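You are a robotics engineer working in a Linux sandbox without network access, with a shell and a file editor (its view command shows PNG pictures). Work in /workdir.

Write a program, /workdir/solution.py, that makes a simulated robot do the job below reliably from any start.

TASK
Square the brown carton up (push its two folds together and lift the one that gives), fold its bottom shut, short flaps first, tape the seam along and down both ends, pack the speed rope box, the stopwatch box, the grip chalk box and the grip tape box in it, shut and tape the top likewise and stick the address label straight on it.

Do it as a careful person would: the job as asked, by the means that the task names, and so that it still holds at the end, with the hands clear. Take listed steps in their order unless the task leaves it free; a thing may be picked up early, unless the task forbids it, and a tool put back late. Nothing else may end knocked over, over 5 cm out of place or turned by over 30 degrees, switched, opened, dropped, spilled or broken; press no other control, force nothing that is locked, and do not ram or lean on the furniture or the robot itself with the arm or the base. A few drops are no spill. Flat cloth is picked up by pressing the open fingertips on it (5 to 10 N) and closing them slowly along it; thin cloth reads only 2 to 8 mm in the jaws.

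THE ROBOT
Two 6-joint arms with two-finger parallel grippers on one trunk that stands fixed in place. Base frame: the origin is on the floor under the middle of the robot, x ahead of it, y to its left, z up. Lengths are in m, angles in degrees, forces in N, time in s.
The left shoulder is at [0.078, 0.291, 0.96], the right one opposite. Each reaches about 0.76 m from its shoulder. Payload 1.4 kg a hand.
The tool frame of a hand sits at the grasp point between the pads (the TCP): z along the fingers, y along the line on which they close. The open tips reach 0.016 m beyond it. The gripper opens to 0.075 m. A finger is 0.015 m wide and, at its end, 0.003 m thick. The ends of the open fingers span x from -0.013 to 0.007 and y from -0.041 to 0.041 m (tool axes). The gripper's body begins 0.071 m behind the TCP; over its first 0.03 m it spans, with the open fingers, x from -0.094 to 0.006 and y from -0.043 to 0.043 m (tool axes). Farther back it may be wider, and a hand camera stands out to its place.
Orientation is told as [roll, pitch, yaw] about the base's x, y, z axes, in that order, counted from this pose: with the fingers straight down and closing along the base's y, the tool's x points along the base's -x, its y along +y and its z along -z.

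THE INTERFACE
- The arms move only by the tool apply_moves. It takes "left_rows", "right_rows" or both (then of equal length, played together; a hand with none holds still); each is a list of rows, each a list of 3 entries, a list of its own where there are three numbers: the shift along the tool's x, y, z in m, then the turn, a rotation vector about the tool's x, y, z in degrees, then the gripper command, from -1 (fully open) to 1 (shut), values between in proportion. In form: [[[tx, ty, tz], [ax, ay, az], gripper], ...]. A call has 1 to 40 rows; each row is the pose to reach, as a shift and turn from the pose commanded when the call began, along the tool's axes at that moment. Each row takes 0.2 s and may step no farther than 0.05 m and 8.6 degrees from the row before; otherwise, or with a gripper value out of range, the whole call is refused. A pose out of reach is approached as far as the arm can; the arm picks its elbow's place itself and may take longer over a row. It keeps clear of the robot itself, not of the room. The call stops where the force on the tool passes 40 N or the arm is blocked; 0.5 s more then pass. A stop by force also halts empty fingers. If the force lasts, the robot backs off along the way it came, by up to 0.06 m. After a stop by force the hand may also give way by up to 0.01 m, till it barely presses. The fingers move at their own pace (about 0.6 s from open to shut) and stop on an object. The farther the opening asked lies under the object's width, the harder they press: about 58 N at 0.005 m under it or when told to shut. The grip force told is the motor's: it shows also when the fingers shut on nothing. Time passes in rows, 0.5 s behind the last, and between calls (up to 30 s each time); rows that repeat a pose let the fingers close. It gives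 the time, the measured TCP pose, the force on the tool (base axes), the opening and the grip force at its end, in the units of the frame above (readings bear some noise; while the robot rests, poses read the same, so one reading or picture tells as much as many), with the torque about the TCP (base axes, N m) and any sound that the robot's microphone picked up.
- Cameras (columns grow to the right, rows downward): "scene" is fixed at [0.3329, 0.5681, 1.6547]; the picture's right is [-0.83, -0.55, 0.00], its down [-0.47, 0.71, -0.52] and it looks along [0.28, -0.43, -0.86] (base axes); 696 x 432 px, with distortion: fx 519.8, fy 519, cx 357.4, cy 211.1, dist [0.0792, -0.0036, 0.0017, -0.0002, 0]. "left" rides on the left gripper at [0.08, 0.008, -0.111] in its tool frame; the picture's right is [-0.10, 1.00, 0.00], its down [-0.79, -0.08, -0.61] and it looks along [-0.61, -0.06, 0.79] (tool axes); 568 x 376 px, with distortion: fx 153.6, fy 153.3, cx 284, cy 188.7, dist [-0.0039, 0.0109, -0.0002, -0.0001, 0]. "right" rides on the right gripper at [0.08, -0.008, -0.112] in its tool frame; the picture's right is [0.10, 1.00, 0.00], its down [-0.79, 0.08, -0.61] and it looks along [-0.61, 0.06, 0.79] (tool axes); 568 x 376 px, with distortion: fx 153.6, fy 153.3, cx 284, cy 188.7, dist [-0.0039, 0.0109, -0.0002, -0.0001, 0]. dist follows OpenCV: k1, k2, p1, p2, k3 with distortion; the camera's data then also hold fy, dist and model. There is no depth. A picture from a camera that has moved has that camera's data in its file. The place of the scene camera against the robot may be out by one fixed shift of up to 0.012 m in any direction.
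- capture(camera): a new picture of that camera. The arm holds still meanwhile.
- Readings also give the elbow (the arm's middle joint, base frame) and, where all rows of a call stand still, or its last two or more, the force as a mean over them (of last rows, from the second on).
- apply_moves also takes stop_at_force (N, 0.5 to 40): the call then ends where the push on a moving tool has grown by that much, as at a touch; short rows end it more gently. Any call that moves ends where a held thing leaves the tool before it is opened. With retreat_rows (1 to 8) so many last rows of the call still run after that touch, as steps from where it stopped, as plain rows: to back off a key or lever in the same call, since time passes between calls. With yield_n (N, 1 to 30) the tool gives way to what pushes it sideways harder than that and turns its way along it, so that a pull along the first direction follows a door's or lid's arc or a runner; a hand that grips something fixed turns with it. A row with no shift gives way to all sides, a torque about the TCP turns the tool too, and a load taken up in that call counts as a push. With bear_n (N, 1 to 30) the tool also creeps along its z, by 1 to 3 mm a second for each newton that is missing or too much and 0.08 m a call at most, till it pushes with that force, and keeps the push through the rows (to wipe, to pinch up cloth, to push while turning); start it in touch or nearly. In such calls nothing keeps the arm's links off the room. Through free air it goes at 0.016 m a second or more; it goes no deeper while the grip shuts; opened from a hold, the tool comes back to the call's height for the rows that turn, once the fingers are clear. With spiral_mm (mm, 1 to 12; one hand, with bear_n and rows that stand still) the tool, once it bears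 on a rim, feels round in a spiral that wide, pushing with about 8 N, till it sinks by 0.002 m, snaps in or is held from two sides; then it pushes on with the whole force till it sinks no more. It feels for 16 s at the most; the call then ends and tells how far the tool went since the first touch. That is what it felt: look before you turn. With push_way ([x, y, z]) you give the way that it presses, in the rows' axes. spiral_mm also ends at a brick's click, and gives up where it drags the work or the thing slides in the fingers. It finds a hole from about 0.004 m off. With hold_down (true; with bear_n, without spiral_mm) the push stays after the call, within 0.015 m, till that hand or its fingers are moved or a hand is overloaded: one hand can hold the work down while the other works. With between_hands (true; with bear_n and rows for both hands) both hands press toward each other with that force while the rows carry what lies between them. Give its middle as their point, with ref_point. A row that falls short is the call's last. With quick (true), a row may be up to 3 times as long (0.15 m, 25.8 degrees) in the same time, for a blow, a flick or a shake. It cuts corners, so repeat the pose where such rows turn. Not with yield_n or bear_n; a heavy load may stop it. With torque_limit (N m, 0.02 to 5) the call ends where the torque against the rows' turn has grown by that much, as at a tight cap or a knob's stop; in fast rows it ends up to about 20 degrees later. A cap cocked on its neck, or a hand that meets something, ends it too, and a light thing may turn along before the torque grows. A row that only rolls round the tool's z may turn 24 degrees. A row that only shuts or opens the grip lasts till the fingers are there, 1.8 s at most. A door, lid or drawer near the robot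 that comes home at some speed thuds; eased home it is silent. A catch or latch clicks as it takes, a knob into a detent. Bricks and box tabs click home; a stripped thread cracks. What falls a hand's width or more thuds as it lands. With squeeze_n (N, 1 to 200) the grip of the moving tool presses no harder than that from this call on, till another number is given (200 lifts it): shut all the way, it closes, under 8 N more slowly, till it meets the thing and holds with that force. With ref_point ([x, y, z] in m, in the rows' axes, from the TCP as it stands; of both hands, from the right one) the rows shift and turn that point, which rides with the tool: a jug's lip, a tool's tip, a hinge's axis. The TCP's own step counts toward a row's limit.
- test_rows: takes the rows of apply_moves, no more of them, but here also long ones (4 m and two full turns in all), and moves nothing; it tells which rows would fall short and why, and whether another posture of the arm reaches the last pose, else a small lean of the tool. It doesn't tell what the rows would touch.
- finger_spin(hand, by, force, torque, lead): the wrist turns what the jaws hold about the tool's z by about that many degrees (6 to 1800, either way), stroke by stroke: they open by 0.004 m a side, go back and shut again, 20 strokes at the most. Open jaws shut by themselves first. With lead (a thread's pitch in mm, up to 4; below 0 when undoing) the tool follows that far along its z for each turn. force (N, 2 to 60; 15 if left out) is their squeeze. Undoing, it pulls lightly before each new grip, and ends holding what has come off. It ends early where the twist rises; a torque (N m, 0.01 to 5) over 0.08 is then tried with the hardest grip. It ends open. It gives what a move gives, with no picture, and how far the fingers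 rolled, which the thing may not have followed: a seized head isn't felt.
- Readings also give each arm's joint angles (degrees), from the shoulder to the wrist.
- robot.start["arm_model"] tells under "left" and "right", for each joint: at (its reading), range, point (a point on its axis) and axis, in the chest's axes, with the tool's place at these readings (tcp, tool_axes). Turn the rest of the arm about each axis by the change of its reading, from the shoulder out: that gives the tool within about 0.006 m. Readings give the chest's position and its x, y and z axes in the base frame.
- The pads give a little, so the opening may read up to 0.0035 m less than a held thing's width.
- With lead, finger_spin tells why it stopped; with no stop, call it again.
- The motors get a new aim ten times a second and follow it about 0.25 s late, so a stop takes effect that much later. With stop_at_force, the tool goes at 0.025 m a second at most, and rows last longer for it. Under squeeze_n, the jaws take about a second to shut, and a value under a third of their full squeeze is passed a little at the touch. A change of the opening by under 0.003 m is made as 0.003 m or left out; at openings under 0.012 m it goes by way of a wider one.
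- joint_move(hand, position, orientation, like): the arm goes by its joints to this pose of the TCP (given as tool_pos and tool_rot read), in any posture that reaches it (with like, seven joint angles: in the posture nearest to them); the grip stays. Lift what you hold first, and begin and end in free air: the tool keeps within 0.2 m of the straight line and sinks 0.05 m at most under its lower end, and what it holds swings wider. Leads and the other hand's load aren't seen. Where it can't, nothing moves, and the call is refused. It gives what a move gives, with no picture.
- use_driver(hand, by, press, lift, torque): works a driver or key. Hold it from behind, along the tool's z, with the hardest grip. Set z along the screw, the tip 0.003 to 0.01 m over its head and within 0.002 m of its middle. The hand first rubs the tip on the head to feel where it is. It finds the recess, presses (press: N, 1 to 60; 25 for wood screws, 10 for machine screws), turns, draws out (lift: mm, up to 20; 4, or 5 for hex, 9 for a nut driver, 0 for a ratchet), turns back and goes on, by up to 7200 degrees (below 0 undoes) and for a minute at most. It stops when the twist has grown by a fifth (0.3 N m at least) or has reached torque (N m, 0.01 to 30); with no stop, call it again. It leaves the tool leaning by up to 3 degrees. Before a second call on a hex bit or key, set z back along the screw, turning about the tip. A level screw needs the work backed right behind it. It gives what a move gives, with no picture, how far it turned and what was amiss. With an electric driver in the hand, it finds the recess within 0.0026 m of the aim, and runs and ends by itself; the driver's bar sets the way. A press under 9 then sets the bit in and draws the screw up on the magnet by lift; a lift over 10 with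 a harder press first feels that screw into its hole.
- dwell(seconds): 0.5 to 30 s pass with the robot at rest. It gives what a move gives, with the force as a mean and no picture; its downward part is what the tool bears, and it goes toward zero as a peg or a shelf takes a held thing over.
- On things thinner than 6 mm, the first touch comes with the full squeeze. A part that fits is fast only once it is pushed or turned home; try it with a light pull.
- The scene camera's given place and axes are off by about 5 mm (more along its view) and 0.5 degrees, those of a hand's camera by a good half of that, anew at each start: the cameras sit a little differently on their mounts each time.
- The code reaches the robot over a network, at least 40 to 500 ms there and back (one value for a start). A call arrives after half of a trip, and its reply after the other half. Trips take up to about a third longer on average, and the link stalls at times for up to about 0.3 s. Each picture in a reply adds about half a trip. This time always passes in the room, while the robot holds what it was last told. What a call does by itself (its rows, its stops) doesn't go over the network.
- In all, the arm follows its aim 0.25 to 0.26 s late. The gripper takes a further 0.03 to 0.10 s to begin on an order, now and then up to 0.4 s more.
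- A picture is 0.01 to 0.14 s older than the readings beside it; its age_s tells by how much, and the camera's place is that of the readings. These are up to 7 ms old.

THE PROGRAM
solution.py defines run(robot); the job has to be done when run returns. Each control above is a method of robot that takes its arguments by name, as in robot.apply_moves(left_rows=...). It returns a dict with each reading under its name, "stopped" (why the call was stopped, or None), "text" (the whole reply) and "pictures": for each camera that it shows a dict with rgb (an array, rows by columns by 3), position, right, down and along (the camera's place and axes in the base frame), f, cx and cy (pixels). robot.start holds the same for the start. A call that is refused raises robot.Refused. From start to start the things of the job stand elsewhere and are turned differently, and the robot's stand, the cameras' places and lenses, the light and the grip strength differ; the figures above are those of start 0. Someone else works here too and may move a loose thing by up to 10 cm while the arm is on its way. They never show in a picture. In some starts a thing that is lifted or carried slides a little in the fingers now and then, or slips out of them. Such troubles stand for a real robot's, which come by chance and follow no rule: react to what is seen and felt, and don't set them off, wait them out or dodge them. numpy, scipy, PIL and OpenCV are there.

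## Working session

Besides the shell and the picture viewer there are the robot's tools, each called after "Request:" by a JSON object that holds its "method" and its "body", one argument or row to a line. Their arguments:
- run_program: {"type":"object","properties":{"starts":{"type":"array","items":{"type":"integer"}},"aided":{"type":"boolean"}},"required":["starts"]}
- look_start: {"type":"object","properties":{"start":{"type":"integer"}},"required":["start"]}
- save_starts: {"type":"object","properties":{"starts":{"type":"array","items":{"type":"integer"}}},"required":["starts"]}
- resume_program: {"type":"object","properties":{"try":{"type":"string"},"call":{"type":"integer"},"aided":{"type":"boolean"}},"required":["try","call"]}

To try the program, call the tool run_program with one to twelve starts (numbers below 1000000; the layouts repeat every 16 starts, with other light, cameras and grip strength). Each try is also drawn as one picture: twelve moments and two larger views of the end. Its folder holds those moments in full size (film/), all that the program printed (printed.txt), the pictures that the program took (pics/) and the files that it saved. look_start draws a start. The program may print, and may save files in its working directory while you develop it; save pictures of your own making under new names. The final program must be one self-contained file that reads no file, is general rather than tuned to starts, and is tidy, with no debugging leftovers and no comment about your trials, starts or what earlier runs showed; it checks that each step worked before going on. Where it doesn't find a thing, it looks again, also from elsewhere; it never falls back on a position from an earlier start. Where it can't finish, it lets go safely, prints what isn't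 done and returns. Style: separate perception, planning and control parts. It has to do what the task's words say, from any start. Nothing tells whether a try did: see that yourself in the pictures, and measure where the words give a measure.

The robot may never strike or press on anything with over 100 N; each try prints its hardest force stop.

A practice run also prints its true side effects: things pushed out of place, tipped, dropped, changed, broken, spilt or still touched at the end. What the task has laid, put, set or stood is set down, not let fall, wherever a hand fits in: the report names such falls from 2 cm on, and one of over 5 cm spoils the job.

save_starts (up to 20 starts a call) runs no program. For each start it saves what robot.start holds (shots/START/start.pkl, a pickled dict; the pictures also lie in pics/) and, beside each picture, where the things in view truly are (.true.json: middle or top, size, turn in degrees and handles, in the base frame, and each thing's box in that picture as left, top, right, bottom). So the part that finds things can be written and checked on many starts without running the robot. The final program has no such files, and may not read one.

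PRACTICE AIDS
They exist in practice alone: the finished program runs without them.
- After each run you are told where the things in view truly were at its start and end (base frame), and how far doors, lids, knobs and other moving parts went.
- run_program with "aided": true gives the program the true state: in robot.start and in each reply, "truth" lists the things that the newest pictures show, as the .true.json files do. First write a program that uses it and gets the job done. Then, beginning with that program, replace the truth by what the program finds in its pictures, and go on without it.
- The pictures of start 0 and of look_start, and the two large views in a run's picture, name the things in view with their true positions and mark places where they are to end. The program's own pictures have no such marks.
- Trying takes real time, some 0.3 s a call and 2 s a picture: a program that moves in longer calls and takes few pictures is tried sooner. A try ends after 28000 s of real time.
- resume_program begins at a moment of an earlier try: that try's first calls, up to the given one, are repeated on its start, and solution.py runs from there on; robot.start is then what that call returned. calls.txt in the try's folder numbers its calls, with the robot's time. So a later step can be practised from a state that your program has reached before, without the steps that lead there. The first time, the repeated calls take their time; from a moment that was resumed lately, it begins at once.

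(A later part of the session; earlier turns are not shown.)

```bash
cd /workdir/dev; cat src/35_worker.py; cat src/30_control.py
```

```text
# =====================================================================================
# Control: going about, looking, taking and setting down
# =====================================================================================

# Joint angles for the survey, the same for both arms, and what is added to them from round to round.
SURVEY = [(5, 10, 85, 80, 90, 0), (-20, 35, 75, 60, 55, 10), (-15, 15, 115, 25, 110, -35), (0, -10, 130, 55, 65, -45),
          (15, 45, 55, 80, 80, -85), (28, 20, 100, 75, 100, -10), (20, 35, 90, 35, 85, 45), (5, 45, 65, 75, 120, 80),
          (-25, 10, 115, 65, 125, -10), (-5, 55, 40, 85, 85, -15), (15, -15, 120, 75, 90, 10), (-15, 10, 85, 65, 90, 0)]
SURVEY_CHANGES = [(0, 0, 0, 0, 0, 0), (-3, -3, -3, -2, -8, 12), (-2, -5, 0, -6, 8, -12)]


class Cargo:
    """A thing in the jaws, in the tool's frame, with the opening that it gave and the place that it was taken from."""

    def __init__(self, name, origin, grasp, width):
        self.name, self.origin, self.width = name, origin, width
        self.thing = origin.but(pose=grasp.inverse())

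    @property
    def grasp(self):
        return self.thing.pose.inverse()


class Worker:
    """Joins eyes, plans and hands, and keeps what is known of the things."""

    def __init__(self, robot):
        self.hands, self.things = Hands(robot), {}
        self.planner = Planner(self.hands.arms, self.things)
        self.cargo, self.pinching, self.homes, self.packed = {}, set(), {}, {}
        self.lens, self.neutral = {}, {}

    @property
    def carton(self):
        return self.things["carton"]

    def idle(self, hand):
        return hand not in self.cargo and hand not in self.pinching and not self.hands.push[hand].any()

    def until(self, done, act, what, tries=3):
        """Acts until it is seen to be done; picks itself up after mishaps."""
        for _ in range(tries):
            if done():
                return
            try:
                act()
            except Failed as mishap:
                print(f"While trying to {what}: {mishap}")
                self.recover()
        if not done():
            raise Failed(f"could not {what}")

    def recover(self):
        """Takes the hands off everything but what they still carry, and looks at the carton and at anything dropped."""
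        dropped = []
        for hand in sorted(("right", "left"), key=self.pinching.__contains__):
            if hand in self.cargo and not self.holds(hand):
                cargo, tool = self.cargo[hand], self.hands.pose(hand)
                dropped.append(cargo.name)
                self.release(hand, cargo.origin.put(*tool.at(cargo.thing.pose.p)[:2], (tool @ cargo.thing.pose).yaw))
            with contextlib.suppress(Failed):
                self.back_off(hand)
        with contextlib.suppress(Failed):
            self.look("carton", *self.carton.likely_upsets(), flaps=self.carton.loose_flaps())
        for name in dropped:
            thing = self.things[name]
            if isinstance(thing, Box) and self.carton.surrounds(thing.pose.p) and min(self.carton.lower) > 80:
                self.stow(thing.but(pose=thing.pose + 0.008 * Z))
                with contextlib.suppress(Failed):
                    self.look_inside()
            else:
                self.find_dropped(name, thing)

    def back_off(self, hand):
        hands = self.hands
        hands.move(hand, Way(push=FREE))
        hands.relieve(hand)
        if hand not in self.cargo:
            hands.load[hand] = None
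            self.pinching.discard(hand)
            if hands.opening(hand) > 0.001:
                hands.set_jaws(hand, min(WIDE, hands.opening(hand) + 0.012))
        tool = hands.target(hand)
        if tool.p[2] < 0.98:
            hands.move(hand, Way(tool) + (0.05 * Z - 0.03 * tool.R[:, 2]), speed=0.06)

    # ---- free motion

    def limbs(self):
        hands = self.hands
        return {hand: Limb(hands.arms[hand], hands.aim[hand], hands.jaws[hand] if hand not in self.cargo else self.cargo[hand].width,
                           thing_balls(self.cargo[hand].thing) if hand in self.cargo else NOTHING) for hand in HANDS}

    def go(self, **ways):
        """Takes the hands through free air to these waypoints; an idle hand makes room."""
        hands = self.hands
        goals = {hand: hands.reach(hand, way.pose_for(hands.arms[hand])) for hand, way in ways.items()}
        limbs = self.limbs()
        plan, slack = self.planner.routes(limbs, goals)
        for hand in set(HANDS) - set(ways):
            crowded = apart(limbs[hand].balls(), limbs[OTHER[hand]].at(goals[OTHER[hand]]).balls()) < 0.12
            if (slack < 0 or crowded) and self.idle(hand) and abs(limbs[hand].angles - PARK).max() > 1:
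                roomy = self.planner.routes(limbs, {hand: PARK, **goals})
                plan, slack = roomy if roomy[1] > min(slack, 0) - 0.005 else (plan, slack)
        if slack < -0.035:
            raise Failed("there is no free way for the hands")
        for hand, postures in plan:
            path = [Way(hands.arms[hand].tool(posture), push=FREE) for posture in postures]
            jaws = ways[hand].jaws if hand in ways and hand not in self.cargo else None
            hands.move(hand, *path, Way(jaws=jaws), curved=True, speed=0.12 if hand in self.cargo else 0.2, spin=40, rest=2)

    def take_posture(self, **postures):
        self.go(**{hand: Way(self.hands.arms[hand].tool(posture)) for hand, posture in postures.items()})

    def park(self, *hands):
        self.take_posture(**dict.fromkeys(hands, PARK))

    # ---- looking

    def survey(self):
        """Looks at the table from many postures, calibrates the arms and finds all things; looks again while one is missing."""
        hands, views = self.hands, []
        for change in SURVEY_CHANGES:
            for posture in np.add(SURVEY, change):
                hands.follow(speed=0.2, spin=40, rest=4, curved=True, **{hand: [hands.arms[hand].tool(posture)] for hand in HANDS})
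                views += [hands.picture(hand) for hand in HANDS]
            self.stock(views)
            missing = [name for name in ("carton", "mat", "tape gun", "label feeder", *Box.KINDS) if not self.things.get(name)]
            if not missing:
                return
        raise Failed(f"the {missing[0]} is nowhere to be seen")

    def stock(self, views):
        for view in views:
            self.lens[view.name] = copy.copy(view)
            self.lens[view.name].clear_to = np.where(view.hidden, 0, 9).astype(np.float32)
        for hand in HANDS:
            self.neutral[hand] = np.median(np.vstack([view.table_tints() for view in views if view.name == hand]), 0)
        for view in views:
            view.balance(self.neutral[view.name])
        self.things.update(take_stock(self.hands.arms, views))
        for hand in HANDS:
            self.hands.aim_at_rest(hand)

    def picture(self, hand):
        view = self.hands.picture(hand)
        view.balance(self.neutral[hand], hulls(self.in_sight(None)))
        return view

    def view(self, hand, points, hiding, earlier=(), facing=None):
        """A picture of these points; an idle hand first goes where it sees them well, and otherwise than the earlier views."""
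        if self.idle(hand):
            limbs = self.limbs()
            posture = self.planner.lookout(limbs[hand], limbs[OTHER[hand]], self.lens[hand], points, hiding,
                                           [view.pose.p for view in earlier], facing)
            if posture is not limbs[hand].angles:
                self.take_posture(**{hand: posture})
        return self.picture(hand)

    def in_sight(self, name):
        """All other things that may hide the named one."""
        held = [cargo.thing.but(pose=self.hands.pose(hand) @ cargo.thing.pose) for hand, cargo in self.cargo.items() if cargo.name != name]
        return self.planner.others(name) + held + [box.but(pose=self.carton.pose @ box.pose) for box in self.packed.values()]

    def look(self, name, *guesses, hands=HANDS, views=(), flaps=None):
        """Finds a thing anew, at one of the guesses or around the first, and looks again from elsewhere until it has."""
        guesses, views, earlier = guesses or (self.things[name],), list(views), []
        self.things[name] = guesses[0]
        for extent, turns in ((0.12, 30), (0.12, 30), (0.2, 90), (0.35, 180)):
            known = self.in_sight(name)
            if not views or extent > 0.12:
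                idle = [hand for hand in hands if self.idle(hand)]
                for hand in [*hands, *idle * (len(idle) < len(hands))]:
                    views.append(self.view(hand, guesses[0].corners(), hulls(known), earlier + views))
            found = self.identify(name, guesses, views, known, extent, turns, flaps)
            if found:
                self.things[name] = found
                return found
            if extent > 0.12:
                hands = HANDS
            else:
                earlier, views = earlier + views, []
        raise Failed(f"the {name} is nowhere to be seen")

    def identify(self, name, guesses, views, known, extent, turns, flaps):
        return recognise(guesses, views, known, extent, turns, flaps or {})

    def confirm(self, name, *hands):
        """Makes sure, from where the hands are about to take hold, that the thing has not been moved."""
        before, poses = self.things[name], [self.hands.target(hand) for hand in hands]
        found = self.look(name, hands=hands, views=[self.picture(hand) for hand in hands])
        distance, angle = found.pose.gap(before.pose)
        if distance > 0.015 or angle > 10:
            raise Failed(f"the {name} has been moved")
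        if any(pose.gap(self.hands.target(hand))[0] > 0.001 for hand, pose in zip(hands, poses)):
            self.go(**{hand: Way(pose) for hand, pose in zip(hands, poses)})
        return found

    def check_cargo(self, hand, views):
        """Takes over how the thing lies in the jaws, and returns the grasp."""
        cargo = self.cargo[hand]
        found = fit_in_hand(cargo.thing, self.hands.pose(hand), views, hulls(self.in_sight(cargo.name)))
        if not self.holds(hand):
            raise Failed(f"the {cargo.name} has slipped out of the fingers")
        cargo.thing = found or cargo.thing
        return cargo.grasp

    def sees_tape(self):
        """Whether the tape is seen to run along the seam and well down both end walls."""
        carton, hiding = self.carton, hulls(self.in_sight("carton"))
        views = [self.view(hand, tape_track(carton, stretch)[0].reshape(-1, 3), hiding, facing=carton.pose.R @ facing)
                 for hand, stretch, facing in (("right", (0.105, 0.15), X), ("left", (-0.15, 0.1), unit(Z - X)))]
        carton = self.look("carton", views=views)
        return self.judge_tape(carton, views, hiding)

    def judge_tape(self, carton, views, hiding):
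        return bare_length(carton, views, hiding) < 0.012

    def look_inside(self):
        """Finds out, from above, how the packed boxes lie; looks elsewhere for the last one if it is not among them."""
        self.go(right=Packing(self.carton).way_out()[-1])
        views = [self.picture("right"), self.view("left", self.carton.corners(), [])]
        carton = self.look("carton", hands=["left"], views=views)
        self.packed = self.judge_inside(carton, views[0], self.packed)
        name, box = [*self.packed.items()][-1]
        if box.filled < 0.15:
            del self.packed[name]
            self.find_dropped(name, self.homes[name].put(*carton.pose.at(box.pose.p)[:2], box.pose.yaw))

    def find_dropped(self, name, guess):
        """Looks for a thing that has got loose; a box that lies in the carton counts as packed."""
        with contextlib.suppress(Failed):
            self.look(name, guess)
        if isinstance(guess, Box) and self.carton.surrounds(self.things[name].pose.p):
            self.stow(self.things[name])

    def judge_inside(self, carton, view, packed):
        return fit_contents(carton, view, packed)

    def finish(self):
        """Sets down whatever is still held, and takes the hands clear."""
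        for hand in HANDS:
            with contextlib.suppress(Failed):
                if not self.idle(hand):
                    self.back_off(hand)
                if hand in self.cargo:
                    self.put_back(hand)
        with contextlib.suppress(Failed):
            self.park(*HANDS)

    # ---- taking and setting down

    def holds(self, hand):
        """A label is too thin to be felt."""
        return self.hands.opening(hand) > 0.5 * self.cargo[hand].width - 0.002

    def descend(self, hand, pose, back, within=0.002):
        """Brings the hand exactly to a pose, from this far back."""
        hands = self.hands
        hands.move(hand, Way(pose) + back, rest=2)
        hands.settle(hand, within=within)
        hands.move(hand, pose, speed=0.05, rest=2)
        if -hands.lag(hand) @ unit(back) > 0.008 or np.linalg.norm(hands.lag(hand)) > 0.016:
            raise Failed("the fingers met something")

    def pick(self, hand, name, grasp, width, squeeze, back=Z):
        """Takes hold of a thing; the grasp is a waypoint in its frame."""
        self.go(**{hand: Way(self.things[name].pose @ grasp.pose, grasp.jaws) + 0.09 * back})
        thing = self.confirm(name, hand)
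        self.descend(hand, thing.pose @ grasp.pose, 0.04 * back, 0.006 if isinstance(thing, Box) else 0.002)
        opening = self.hands.grip(hand, squeeze)
        if not width - 0.005 < opening < width + 0.012:
            raise Failed(f"the fingers did not get hold of the {name}")
        self.homes.setdefault(name, thing)
        self.cargo[hand], self.things[name] = Cargo(name, thing, grasp.pose, opening), None
        self.hands.load[hand] = thing.WEIGHT, grasp.pose.local(thing.CENTRE_OF_MASS)

    def release(self, hand, thing):
        self.things[self.cargo.pop(hand).name], self.hands.load[hand] = thing, None

    def stow(self, box):
        """From now on the box belongs to the carton's contents."""
        self.packed[box.name], self.things[box.name] = box.but(pose=self.carton.pose.inverse() @ box.pose), None

    def set_down(self, hand, thing, jaws):
        """Lowers what the hand holds from just above this place, lets go of it and rises."""
        hands, pose = self.hands, thing.pose @ self.cargo[hand].grasp
        hands.lower(hand, Way(pose + 0.002 * Z))
        self.release(hand, thing)
        hands.move(hand, hands.target(hand) - 0.002 * Z, Way(jaws=jaws), rest=4)
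        hands.move(hand, Way(hands.target(hand)) + 0.07 * Z)

    def carry(self, hand, thing, jaws):
        """Carries what the hand holds to this place, low over the table, and sets it down."""
        self.hands.shift(hand, 0.03 * Z)
        self.go(**{hand: Way(thing.pose @ self.cargo[hand].grasp) + 0.03 * Z})
        self.set_down(hand, thing, jaws)

    def put_back(self, hand):
        self.carry(hand, self.cargo[hand].origin, min(WIDE, self.cargo[hand].width + 0.03))

    def pinch(self, hand, pose_on, back, jaws=0.05, squeeze=30):
        """Takes hold of a flap at pose_on(carton)."""
        way = Way(pose_on(self.carton), jaws)
        self.go(**{hand: way + (back + max(0, 0.05 - back[2]) * Z)})
        self.hands.move(hand, way + back, way, speed=0.06, rest=2)
        self.close_on_flap(hand, squeeze)

    def close_on_flap(self, hand, squeeze, widest=0.01):
        self.pinching.add(hand)
        if not 0.001 < self.hands.grip(hand, squeeze) < widest:
            raise Failed("the fingers did not get hold of the flap")

    def unpinch(self, hand, away, openings=(0.015, 0.03)):
        self.hands.move(hand, *[Way(jaws=opening, push=FREE) for opening in openings], rest=2)
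        self.pinching.discard(hand)
        self.hands.shift(hand, away, speed=0.08)


# =====================================================================================
# Control: motion of the two hands
# =====================================================================================

class Hands:
    """Moves the hands along paths of true poses, making up for the joints' offsets, give and friction."""

    FRICTION, LOAD_FRICTION = vec(0.45, 0.33, 0.3, 0.75, 0.7, 0.75), 0.17
    STIFFNESS, GREATEST_GIVE = np.radians(vec(80, 80, 80, 10, 10, 10)), vec(9.6, 9.6, 9.6, 13, 25, 13)

    def __init__(self, robot):
        self.robot, self.reading, self.heard = robot, robot.start, []
        self.arms = {hand: Arm(hand) for hand in HANDS}
        self.sent = {hand: self.read_pose(hand) for hand in HANDS}
        self.jaws = {hand: WIDE for hand in HANDS}
        self.load = {hand: None for hand in HANDS}
        self.aim, self.lead, self.trim, self.push = {}, {}, {}, {}
        for hand, arm in self.arms.items():
            arm.mount = arm.nominal_mount = self.sent[hand].inverse() @ Camera(robot.start["pictures"][hand]).pose
            self.aim_at_rest(hand)

    # ---- readings

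    def call(self, control, **arguments):
        reply = getattr(self.robot, control)(**arguments)
        if "left_tool_pos" in reply:
            self.reading = reply
        self.heard += [word for line in re.findall(r"heard: (.*)", reply["text"]) for word in re.findall(r"\w+", line)]
        return reply

    def read_pose(self, hand):
        return Pose(self.reading[hand + "_tool_pos"], from_rpy(*self.reading[hand + "_tool_rot"]))

    def readings(self, hand):
        return np.delete(np.array(self.reading[hand + "_joint angles"], float), 2)

    def opening(self, hand):
        return self.reading[hand + "_width"]

    def torques(self, hand, angles, wrench):
        """The joints' torques that exert this wrench and bear what the hand carries."""
        arm = self.arms[hand]
        if self.load[hand]:
            weight, centre = self.load[hand]
            wrench = wrench + weight * np.r_[Z, np.cross(arm.tool(angles).R @ centre, Z)]
        return arm.jacobian(angles).T @ wrench

    def angles(self, hand):
        """The joints' true angles."""
        arm = self.arms[hand]
        angles = self.readings(hand) + arm.offsets
        return angles - arm.FLEX * (arm.weight(angles) + self.torques(hand, angles, self.push[hand]))

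    def pose(self, hand):
        """Where the tool truly is."""
        return self.arms[hand].tool(self.angles(hand))

    def target(self, hand):
        """Where the tool was last told to be."""
        return self.arms[hand].tool(self.aim[hand])

    def lag(self, hand):
        """By how much the fingertips fall short of their target."""
        return self.target(hand).at(TIP) - self.pose(hand).at(TIP)

    def exerted(self, hand):
        """The force that the tool exerts, from how far the joints are held back."""
        arm, angles = self.arms[hand], self.angles(hand)
        told = Arm(hand).solve(self.sent[hand]) - self.lead[hand] - self.trim[hand]
        torque = self.STIFFNESS * (told - self.readings(hand)) - self.torques(hand, angles, np.zeros(6))
        J = arm.jacobian(angles)
        at_tip = J[:3] + np.cross(J[3:].T, arm.tool(angles).R @ TIP).T
        weight = 1 / (self.STIFFNESS * self.FRICTION + self.LOAD_FRICTION * abs(arm.weight(angles)))
        return np.linalg.lstsq(at_tip.T * weight[:, None], torque * weight, rcond=None)[0]

    def picture(self, hand):
        """A view from a hand's camera, with the robot's own parts marked in it."""
        view, arm, other = View(self.call("capture", camera=hand)["pictures"][hand], hand), self.arms[hand], OTHER[hand]
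        view.angles, view.pose = self.angles(hand) - arm.offsets, self.pose(hand) @ arm.mount
        view.hidden = gripper_mask(view, arm, self.opening(hand))
        own = arm_balls(arm, self.angles(hand), self.opening(hand))[-11:]
        view.mark_robot(np.vstack([own, arm_balls(self.arms[other], self.angles(other), self.opening(other))]))
        return view

    # ---- motion

    def aim_at_rest(self, hand):
        self.lead[hand], self.trim[hand], self.push[hand] = np.zeros((3, 6))
        self.aim[hand] = self.angles(hand)

    def order(self, hand, angles, wrench):
        """The readings to ask for, friction aside, to stand at these angles with this wrench; and the friction there."""
        arm, torques = self.arms[hand], self.torques(hand, angles, wrench)
        borne = arm.weight(angles) + torques
        return (angles - arm.offsets + arm.FLEX * borne + torques / self.STIFFNESS,
                self.FRICTION + self.LOAD_FRICTION * abs(borne) / self.STIFFNESS)

    def bearable(self, hand, angles, wrench):
        """As much of the wrench as the joints can exert without the robot taking the arm for blocked."""
        idle, friction = self.order(hand, angles, np.zeros(6))
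        give = (1 + self.LOAD_FRICTION) * abs(self.order(hand, angles, wrench)[0] - idle)
        return wrench / max(1, (give / (self.GREATEST_GIVE - friction)).max())

    def play(self, tracks, rest=1, **options):
        """Plays tracks of (angles, jaws, wrench), one entry a row, for one hand or both together."""
        rows = {}
        for hand, track in tracks.items():
            arm, lead, trim = self.arms[hand], self.lead[hand], self.trim[hand]
            last, rows[hand] = self.order(hand, self.aim[hand], self.push[hand])[0], []
            for angles, jaws, wrench in track + track[-1:] * rest:
                order, friction = self.order(hand, angles, wrench)
                lead = np.clip(lead + 6 * (order - last), -friction, friction)
                trim, last = trim * np.exp(-abs(order - last) / 12), order
                rows[hand].append((arm.nominal(np.clip(order + lead + trim, arm.LOW + 0.3, arm.HIGH - 0.3)), jaws))
            self.aim[hand], self.lead[hand], self.trim[hand], self.push[hand] = angles, lead, trim, wrench
        rows = [dict(zip(tracks, row)) for row in zip(*rows.values())]
        while rows:
            rows = self.spaced(rows)
            rows = self.send(rows[:40], options) + rows[40:]

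    def spaced(self, rows):
        """The rows, with as many put between them as it takes to keep the steps short."""
        spaced, last = [], dict(self.sent)
        for row in rows:
            parts = int(max(max(np.divide(last[hand].gap(pose), (0.048, 8.3))) for hand, (pose, _) in row.items())) + 1
            spaced += [{hand: (last[hand].blend(pose, k / parts), jaws) for hand, (pose, jaws) in row.items()}
                       for k in range(1, parts + 1)]
            last.update({hand: pose for hand, (pose, _) in row.items()})
        return spaced

    def send(self, rows, options):
        """Makes one call. Returns the rows that are left if it was stopped for a thing that has not really left the jaws."""
        arguments, openings = {}, {hand: self.opening(hand) for hand in HANDS}
        rows = [{hand: row.get(hand, (self.sent[hand], self.jaws[hand])) for hand in rows[0]} for row in rows]
        for hand in rows[0]:
            back = self.sent[hand].inverse()
            moves = [(back @ row[hand][0], np.clip(1 - 2 * row[hand][1] / WIDE, -1, 1)) for row in rows]
            arguments[hand + "_rows"] = [[move.p.tolist(), rotvec(move.R).tolist(), float(grip)] for move, grip in moves]
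            self.sent[hand], self.jaws[hand] = rows[-1][hand]
        try:
            reply = self.call("apply_moves", **arguments, **options)
            trouble = reply["stopped"] or "out of reach" in reply["text"] and "a pose was out of reach"
        except self.robot.Refused as refusal:
            trouble = str(refusal)
        if not trouble:
            return []
        standing = {hand: (self.sent[hand], self.jaws[hand]) for hand in HANDS if self.push[hand].any()}
        for hand in HANDS:
            self.resync(hand)
        slip = re.search(r"row (\d+) \((\w+) hand\): the held thing left", trouble)
        if slip and self.opening(slip[2]) > 0.8 * openings[slip[2]] - 0.0001:
            return [standing | row for row in rows[min(int(slip[1]), len(rows) - 1):]]
        for hand in HANDS:
            self.aim_at_rest(hand)
        raise Failed(trouble)

    def resync(self, hand):
        """Makes the commanded pose known again after a call that ended early."""
        pose = self.read_pose(hand)
        with contextlib.suppress(self.robot.Refused):
            self.call("joint_move", hand=hand, position=pose.p.tolist(), orientation=to_rpy(pose.R).tolist(),
                      like=list(self.reading[hand + "_joint angles"]))
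        self.sent[hand] = pose

    def follow(self, speed=0.12, spin=30.0, rest=1, curved=False, options=None, **paths):
        """Moves through waypoints (poses or Ways), given per hand; both hands keep in step.

        Legs are straight, or with `curved` straight in joint space."""
        tracks = {hand: [] for hand in paths}
        state = {hand: (self.target(hand), self.aim[hand], self.jaws[hand], self.push[hand]) for hand in paths}
        for ways in zip(*paths.values()):
            goal, count = {}, 1
            for hand, way in zip(paths, ways):
                way = way if isinstance(way, Way) else Way(way)
                before, angles_before, jaws, wrench_before = state[hand]
                pose = way.pose_for(self.arms[hand]) if way.pose else before
                angles = self.reach(hand, pose) if way.pose else angles_before
                wrench = wrench_before if way.push is None else np.r_[way.push, np.cross(pose.R @ way.at, way.push)]
                goal[hand] = (pose, angles, jaws if way.jaws is None else way.jaws, self.bearable(hand, angles, wrench))
                distance, angle = before.gap(pose)
                seconds = max(distance / speed, angle / spin, abs(angles - angles_before).max() / (1.5 * spin),
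                              np.linalg.norm((wrench - wrench_before)[:3]) / 12)
                count = max(count, int(np.ceil(seconds / 0.2 - 1e-3)))
            for hand in paths:
                (a, qa, _, wa), (b, qb, jaws, wb) = state[hand], goal[hand]
                tracks[hand] += [(qa + t * (qb - qa) if curved or a is b else self.reach(hand, a.blend(b, t)),
                                  jaws, wa + t * (wb - wa)) for t in np.arange(1, count + 1) / count]
            state = goal
        for hand, track in tracks.items():
            (before, _, _), (angles, jaws, wrench) = ([(self.aim[hand], 0, 0)] + track)[-2:]
            track[-1:-1] = [(before + t * (angles - before), jaws, wrench) for t in (0.6, 0.88) if rest]
        self.play(tracks, rest, **(options or {}))

    def reach(self, hand, pose):
        angles = self.arms[hand].solve(pose)
        if self.arms[hand].margin(angles) < -4:
            raise Failed(f"the {hand} hand cannot reach {np.round(pose.p, 3).tolist()}")
        return angles

    def move(self, hand, *waypoints, **settings):
        self.follow(**{hand: waypoints}, **settings)

    def together(self, *moments, **settings):
        """Moves through moments, each of which gives the waypoints of the hands by name."""
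        self.follow(**{hand: [moment[hand] for moment in moments] for hand in moments[0]}, **settings)

    def shift(self, hand, by, **settings):
        self.move(hand, self.arms[hand].eased(self.target(hand) + by), **settings)

    def settle(self, *hands, within=0.002):
        """In free air, trims away what the hands are off their targets."""
        for _ in range(3):
            off = [hand for hand in hands if np.linalg.norm(self.lag(hand)) > within]
            if not off:
                return
            for hand in off:
                error, friction = self.aim[hand] - self.angles(hand), self.order(hand, self.aim[hand], self.push[hand])[1]
                way, astray = np.sign(error), abs(error) > 0.12
                ahead = np.clip(way * (self.lead[hand] + self.trim[hand] + error), 0.8 * friction, friction + 1.5)
                self.lead[hand] = np.where(astray, way * friction, self.lead[hand])
                self.trim[hand] = np.where(astray, way * (ahead - friction), self.trim[hand])
            self.follow(**{hand: [Way()] for hand in off})

    def relieve(self, hand):
        """Stops the hand pressing on whatever holds it off its target; returns whether anything did."""
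        lag = self.lag(hand)
        if np.linalg.norm(lag) > 0.008:
            self.move(hand, Way(self.target(hand) - lag + 0.002 * unit(lag), push=FREE), speed=0.05, rest=2)
        return np.linalg.norm(lag) > 0.008

    def lower(self, hand, way):
        """Goes to a waypoint bit by bit, and stays where something bears the hand first; returns whether it got there."""
        start, goal = self.target(hand), way.pose_for(self.arms[hand])
        for share in np.linspace(0, 1, 2 + int(start.gap(goal)[0] / 0.011))[1:]:
            self.move(hand, start.blend(goal, share), speed=0.04, rest=2)
            if self.lag(hand)[2] < -0.007 and self.relieve(hand):
                return False
        return True

    def set_jaws(self, hand, *openings):
        self.move(hand, *[Way(jaws=opening) for opening in openings], rest=3)

    def grip(self, hand, squeeze):
        """Shuts the jaws with this force and returns the opening at which they stopped."""
        self.move(hand, Way(jaws=SHUT), rest=6, options={"squeeze_n": squeeze})
        return self.opening(hand)
```

```bash
cd /workdir/dev; cat src/40_skills.py | sed -n 336,665p
```

```text
def look_at_flaps(worker, expected):
    """Looks at the carton, whose flaps should now stand at these angles, or else about where they were."""
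    carton = worker.carton
    ranges = {wall: (min(angle, carton.upper[wall]) - 10, min(90, max(angle, carton.upper[wall]) + 20)) for wall, angle in expected.items()}
    return worker.look("carton", carton.folded(expected), carton, flaps=ranges)


def swing(hands, pushes, start, goal, holder=None, most=0.5):
    """Turns flaps step by step, pushing the harder the more they lag, and returns how far they went.

    A hand that holds the carton pushes back."""
    sign, angles, moments = np.sign(goal - start), dict.fromkeys(pushes, start), dict.fromkeys(pushes, 0.15)
    for _ in range(int(abs(goal - start) / 10) + 8):
        pace = min(sign * goal, sign * np.mean(list(angles.values())) + 14)
        ahead = {hand: sign * min(pace, sign * angle + 14) for hand, angle in angles.items()}
        ways = {hand: push.way(ahead[hand], moments[hand]) for hand, push in pushes.items()}
        if holder:
            ways[holder] = Way(push=ways[OTHER[holder]].push * (-1, -1, 0) - 2 * Z)
        hands.together(ways, speed=0.04)
        for hand, push in pushes.items():
            angles[hand] = push.angle(hands.pose(hand), ahead[hand])
            moments[hand] = np.clip(moments[hand] + 0.008 * sign * (ahead[hand] - angles[hand]), 0.1, most)
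        if all(sign * (goal - angle) < 5 for angle in angles.values()) or max(np.linalg.norm(hands.lag(hand)) for hand in pushes) > 0.03:
            break
    return angles


def crease_short_flap(worker, hand):
    """One hand holds the open tube by a long flap; the other overbends a short flap, so that it stays about shut.

    Until a short flap stands between the long ones, a push at its middle would shear the tube: it begins next to the held wall."""
    hands, holder, wall, held = worker.hands, OTHER[hand], 1 - SIDE[hand], 2 + SIDE[hand]
    if holder not in worker.pinching:
        worker.pinch(holder, lambda carton: side_pinch(carton, holder, held), 0.06 * Z, WIDE, 20)
        hands.move(holder, Way(push=-2 * Z))
    if hand in worker.pinching:
        worker.unpinch(hand, 0.06 * Z - 0.02 * SIDE[hand] * Y, (0.015, 0.03, 0.045, 0.06))
        worker.look("carton")
    carton = worker.carton
    square, start, aside = carton.sheared(90, held), carton.upper[wall], max(carton.upper[::2]) < 25
    push = short_flap_push(square, hand)
    first = short_flap_push(carton.sheared(85, held), hand, ASIDE) if aside else push

    def ease_off(path, *angles):
        hands.together(*[{hand: path.way(angle), holder: Way(push=-2 * Z)} for angle in angles], speed=0.05)

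    worker.go(**{hand: first.way(start, gap=0.06, beyond=0.04 * (start < 30))})
    hands.move(hand, first.way(start, gap=0.018), speed=0.06)
    hands.settle(hand)
    if aside:
        if swing(hands, {hand: first}, start, 50, holder, 0.4)[hand] < 33:
            ease_off(first, start)
            hands.move(hand, first.way(start, gap=0.04))
            return let_tube_relax(worker, holder)
        start = 26
        ease_off(first, 35, start)
        hands.move(hand, first.way(start, gap=0.012), push.way(start, gap=0.012), speed=0.06, rest=2)
    swing(hands, {hand: push}, start, 140, holder)
    ease_off(push, 110, 90, 75)
    hands.move(hand, push.way(70, gap=0.06))
    worker.things["carton"] = square
    look_at_flaps(worker, {wall: 80})


def let_tube_relax(worker, holder):
    """Lifted off the mat, a tube that has been sheared too far springs back."""
    hands, carton = worker.hands, worker.carton
    hands.move(holder, Way(hands.target(holder)) + 0.02 * Z, Way(hands.target(holder), push=-2 * Z), speed=0.05, rest=2)
    worker.look("carton", *[carton.sheared(shear, 2 - SIDE[holder]) for shear in (80, 90, 100)], flaps={0: (0, 20), 2: (0, 20)})


def press_top_short_flaps(worker):
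    hands, pushes = worker.hands, top_short_flap_pushes(worker.carton)
    start = min(worker.carton.upper[::2])
    worker.go(**shifted(flaps_pushed(pushes, start, gap=0.025), 0.06 * Z))
    hands.together(flaps_pushed(pushes, start, gap=0.012), speed=0.06, rest=2)
    swing(hands, pushes, start, 128)
    hands.together(*[flaps_pushed(pushes, angle) for angle in (105, 85, 70)], speed=0.05)
    hands.together(flaps_pushed(pushes, 65, gap=0.05))
    look_at_flaps(worker, {0: 74, 2: 74})


def turned_flap(carton, wall, angle):
    pose = end_pinch(carton, wall, angle)
    return Way(pose, push=-4 * Z * (angle > 0), at=pose.local(carton.pose.at(-0.075, 0, 0.05)))


def turn_long_flap(worker, wall, bend=60):
    """The left hand turns a long flap over the short ones and keeps hold of it; for the first, the right hand holds these down."""
    hands, carton, start = worker.hands, worker.carton, worker.carton.upper[wall]
    outward = carton.hinge(wall).R @ rx(-start) @ Z
    worker.pinch("left", lambda _: end_pinch(carton, wall, start), 0.045 * outward - 0.03 * carton.pose.R[:, 0] * (start > -30))
    if start < -10:
        hands.move("left", *[turned_flap(carton, wall, angle) for angle in np.linspace(start, 0, 6)[1:]], spin=20, rest=2)
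    if wall == 1:
        worker.things["carton"] = carton.folded({wall: max(start, 0)})
        worker.go(right=presser(carton) + 0.1 * Z)
        hands.move("right", presser(carton) + 0.03 * Z, presser(carton).pushing(-3 * Z), speed=0.06, rest=3)
    for angles in ((5, 10, 20), (30, 40), (50, 56, bend)):
        hands.move("left", *[turned_flap(carton, wall, max(angle, start)) for angle in angles], spin=20, rest=3)
    if wall == 1:
        hands.move("right", presser(carton) + (0.02 * Z - 0.01 * carton.pose.R[:, 1]), presser(carton) + 0.08 * Z, speed=0.08)
    worker.things["carton"] = carton.folded({wall: bend})


def crease_long_flap(worker, wall):
    """Let go, a long flap springs back by half of its greatest bend."""
    hands, carton = worker.hands, worker.carton
    turn_long_flap(worker, wall, 68)
    if wall == 1:
        hands.move("right", presser(carton) + (0.1 * Z - 0.15 * carton.pose.R[:, 1]), speed=0.08)
    hands.move("left", turned_flap(carton, wall, 38).pushing(FREE), spin=25, rest=2)
    worker.unpinch("left", 0.02 * Z - 0.055 * carton.pose.R[:, 0], (0.012, 0.025))
    worker.things["carton"] = carton
    look_at_flaps(worker, {wall: 34, 0: 86, 2: 86})


def take_over_flap(worker, push):
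    """The right fingertip takes a long flap over from the left hand and presses it shut."""
    worker.hands.move("right", push.way(57, gap=0.03), push.way(57), push.way(57, 0.18), speed=0.06, rest=2)
    worker.unpinch("left", off_the_end(worker.carton, worker.hands.target("left")), (0.012,))
    worker.hands.move("right", push.way(70, 0.3), push.way(80, 0.35), push.way(92, 0.48), speed=0.04, rest=2)


def crease_spread_flap(worker):
    """A flap that has been spread springs back so far that it has to be shut all the way, to keep the short flaps down."""
    carton, push = worker.carton, covering_push(worker.carton)
    turn_long_flap(worker, 1)
    take_over_flap(worker, push)
    worker.hands.move("right", push.way(70, 0.1), push.way(50), push.way(30), push.way(30, gap=0.02, beyond=0.04), speed=0.05)
    worker.things["carton"] = carton
    look_at_flaps(worker, {1: 28, 0: 84, 2: 84})


def press_long_flaps(worker):
    hands, pushes = worker.hands, long_flap_pushes(worker.carton)
    start = min(worker.carton.upper[1::2]) - 3
    worker.go(**shifted(flaps_pushed(pushes, start, gap=0.015), 0.04 * Z))
    hands.together(flaps_pushed(pushes, start, gap=0.012), speed=0.06, rest=2)
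    for angle, moment in ((start + 7, 0.1), (max(45, start + 15), 0.25), (60, 0.32), (75, 0.33), (92, 0.4)):
        hands.together(flaps_pushed(pushes, angle, moment), speed=0.04)
    hands.together(flaps_pushed(pushes, 70), flaps_pushed(pushes, 50), speed=0.05)
    hands.together(shifted(flaps_pushed(pushes, 45, gap=0.03), 0.02 * Z))
    look_at_flaps(worker, {1: 48, 3: 48})


def taping_needs(carton):
    taping = Taping(carton, GUN_TAPING_GRASP)
    first, second = [Taping.APPROACH[1], Taping.FIRST_HALF[-1]], [Taping.SECOND_HALF[1], Taping.LAST_WALL[-1], Taping.CUT[-1]]
    guns = [Gun(taping.way(*row).pose @ GUN_TAPING_GRASP.inverse()) for row in Taping.APPROACH + Taping.leaving(62)[:1]]
    return [carton] + guns, taping.moments(second, steadying(carton)) + taping.moments(first, astride(carton, 90))


def sealing_needs(carton, bend):
    shapes, moments = taping_needs(carton)
    moments += [{"left": Way(end_pinch(carton, 1, angle), SHUT), "right": presser(carton)} for angle in (0, bend)]
    return shapes, moments + [{"left": Way(end_pinch(carton, wall, angle), SHUT)}
                              for wall in (1, 3) for angle in (min(0, carton.upper[wall]), bend)]


def sealing_place(worker):
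    return worker.carton.put(max(0.487, mat_front(worker) + 0.09), -0.065, -33)


def fold_bottom(worker):
    for hand, side in SIDE.items():
        worker.until(lambda: worker.carton.upper[1 - side] > 62, lambda: crease_short_flap(worker, hand), "fold a short flap", 5)

    def pose_on(carton):
        return side_pinch(carton, "left", 3)

    def needs(carton):
        shapes, moments = sealing_needs(carton, 68)
        return shapes, moments + [flaps_pushed(long_flap_pushes(carton), angle) for angle in (28, 92)] + [{"left": Way(pose_on(carton), SHUT)}]

    bring(worker, sealing_place(worker), needs, functools.partial(tow, holds=[("left", pose_on)], weight=0), (0, -5, 5, -10, 10), 1)
    for wall in (1, 3):
        worker.until(lambda: worker.carton.upper[wall] > 18, lambda: crease_long_flap(worker, wall), "fold a long flap")
    worker.until(lambda: min(worker.carton.upper[1::2]) > 41, lambda: press_long_flaps(worker), "press the long flaps down")


def fold_top(worker):
    def needs(carton):
        shapes, moments = sealing_needs(carton, 60)
        pushes, near = top_short_flap_pushes(carton), long_flap_pushes(carton)["right"]
        for wall, push in ((1, covering_push(carton)), (3, near)):
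            pose = end_pinch(carton, wall, 60)
            moments += [{"left": Way(pose) + shift, "right": push.way(57)} for shift in (FREE, off_the_end(carton, pose))]
        moments += [{"left": astride(carton, 25, True), "right": near.way(90)}]
        return shapes, moments + [flaps_pushed(pushes, angle) for angle in (0, 128)] + [{"right": Way(towing_pinch(carton), SHUT)}]

    bring(worker, sealing_place(worker), needs, functools.partial(tow, holds=TOWING_HOLDS, weight=2), (0, -5, 5, -10, 10), 1)
    worker.until(lambda: min(worker.carton.upper[::2]) > 50, lambda: press_top_short_flaps(worker), "fold the short flaps")
    worker.until(lambda: worker.carton.upper[1] > 18, lambda: crease_spread_flap(worker), "fold a long flap")


# =====================================================================================
# The job: taping
# =====================================================================================

GUN_JAWS, GUN_HANDLE = 0.06, 0.0217


def take_gun(worker, grasp):
    if "right" not in worker.cargo:
        worker.pick("right", "tape gun", Way(grasp, GUN_JAWS), GUN_HANDLE, 200, -(worker.things["tape gun"].pose @ grasp).R[:, 2])


def put_gun(worker, place):
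    worker.carry("right", place, GUN_JAWS)
    worker.look("tape gun", hands=["right"], views=[worker.picture("right")])


def shift_gun(worker, place, what):
    def there():
        gun = worker.things["tape gun"]
        return gun is not None and gun.pose.gap(place.pose)[0] < 0.015 and gun.pose.gap(place.pose)[1] < 8

    def act():
        take_gun(worker, GUN_CARRYING_GRASP)
        put_gun(worker, place)

    worker.until(there, act, what, 4)


def gun_needs(gun):
    grasps = (GUN_CARRYING_GRASP, GUN_TAPING_GRASP, GUN_TAPING_GRASP @ Pose(-0.09 * Z))
    return [gun], [{"right": Way(gun.pose @ grasp, GUN_JAWS)} for grasp in grasps]


def lay_gun_ready(worker):
    """Turns the gun on the table, so that the hand can take it the other way round."""
    gun, planner = worker.things["tape gun"], worker.planner
    if planner.merit("tape gun", gun, gun_needs) < 0.5:
        wish = gun.put(max(min(gun.pose.p[0], 0.46), mat_front(worker) + 0.08), min(gun.pose.p[1], mat_right(worker) - 0.14), 58)
        shift_gun(worker, planner.station("tape gun", wish, gun_needs, (0, -6, 6, -12, 12)), "lay the tape gun ready")


def bring_flaps_together(worker):
    """Flaps that stand too far apart for the left hand's span are brought down one after the other."""
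    hands, carton = worker.hands, worker.carton
    start, push = carton.upper[1] - 3, long_flap_pushes(carton)["right"]
    turn_long_flap(worker, 3)
    worker.go(right=push.way(57, gap=0.05))
    take_over_flap(worker, push)
    worker.things["carton"] = carton.folded({3: 90})
    worker.go(left=astride(carton, start, True) + (0.04 * Z + 0.01 * carton.pose.R[:, 1]))
    hands.move("left", astride(carton, start, True) + 0.008 * carton.pose.R[:, 1], speed=0.05)
    hands.move("left", *[astride(carton, angle, True, 7.0 * (angle - start) / (90 - start)) for angle in np.linspace(start, 90, 8)],
               speed=0.04, rest=2)
    hands.follow(left=[Way(push=holding_down(carton))], right=[Way(push=FREE)], rest=2)
    hands.move("right", push.way(90, gap=0.05) + 0.03 * Z, speed=0.08)


def press_flaps_together(worker):
    hands, carton = worker.hands, worker.carton
    start = min(np.mean(carton.upper[1::2]), 80) - 3
    worker.go(left=astride(carton, start) + 0.04 * Z)
    hands.move("left", astride(carton, start) + 0.005 * Z, speed=0.05)
    stages = ((45, 0.15), (55, 0.3), (65, 0.55), (75, 0.75), (85, 0.9), (90, 1))
    hands.move("left", *[astride(carton, max(angle, start)).pushing(share * holding_down(carton)) for angle, share in stages],
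               speed=0.04, rest=3)


def hold_flaps_shut(worker):
    (press_flaps_together if min(worker.carton.upper[1::2]) > 40 else bring_flaps_together)(worker)
    if worker.hands.lag("left")[2] < -0.012:
        raise Failed("the long flaps did not go down")
    worker.look("carton", worker.carton.folded(SHUT_FLAPS))


def run_gun_along(worker):
    """The tape rips as it unrolls, about once in 27 mm, and snaps when it is cut. Returns whether it was laid in one piece."""
    hands, carton = worker.hands, worker.carton

    def play(force, *stages):
        hands.heard.clear()
        for rows in stages:
            hands.together(*taping.moments(rows, Way(push=force)), speed=0.04, rest=2)
        return [sound for sound in hands.heard if sound in ("rip", "snap")]

    worker.go(right=Taping(carton, worker.cargo["right"].grasp).way(*Taping.APPROACH[0]))
    taping = Taping(carton, worker.check_cargo("right", [worker.picture(hand) for hand in HANDS]))
    if play(holding_down(carton), Taping.APPROACH, *[[row] for row in Taping.FIRST_WALL[:-3]], Taping.FIRST_WALL[-3:])[-1:] != ["rip"]:
        raise Failed("the tape did not stick")
    sounds = play(holding_down(carton), Taping.FIRST_HALF)
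    over, beside = hands.target("left"), steadying(carton)
    hands.move("left", Way(push=FREE), over + carton.pose.R @ (-0.015, 0, 0.02), Way(over + carton.pose.R @ (-0.028, 0.05, 0.025), SHUT),
               beside + 0.025 * Z, speed=0.08)
    hands.move("left", beside.pushing(FREE), beside, speed=0.05, rest=2)
    sounds += play(beside.push, Taping.SECOND_HALF, Taping.LAST_WALL[:3], Taping.LAST_WALL[3:])
    for row in Taping.CUT:
        if "snap" in play(beside.push, [row]):
            break
    play(beside.push, Taping.leaving(row[2]))
    hands.move("left", Way(push=FREE), beside + 0.06 * Z)
    return sounds[:7] == ["rip"] * 7


def tape_seam(worker):
    taped = []

    def act():
        if "right" in worker.cargo:
            put_gun(worker, worker.cargo["right"].origin)
        bring(worker, sealing_place(worker), taping_needs, slide_by_the_sides, (0, -5, 5, -10, 10), -0.4)
        lay_gun_ready(worker)
        worker.park("right")
        hold_flaps_shut(worker)
        take_gun(worker, GUN_TAPING_GRASP)
        worker.hands.shift("right", 0.06 * Z, rest=2)
        in_one_piece = run_gun_along(worker)
        worker.park("left")
        put_gun(worker, worker.cargo["right"].origin)
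        taped.append(worker.sees_tape() and in_one_piece)

    worker.until(lambda: any(taped), act, "tape the seam")
    worker.things["carton"] = worker.carton.folded(SHUT_FLAPS).but(taped=True)


def return_gun(worker):
    shift_gun(worker, worker.homes["tape gun"], "put the tape gun back")


# =====================================================================================
# The job: turning the carton over and packing it
# =====================================================================================

def turned_over(carton):
```

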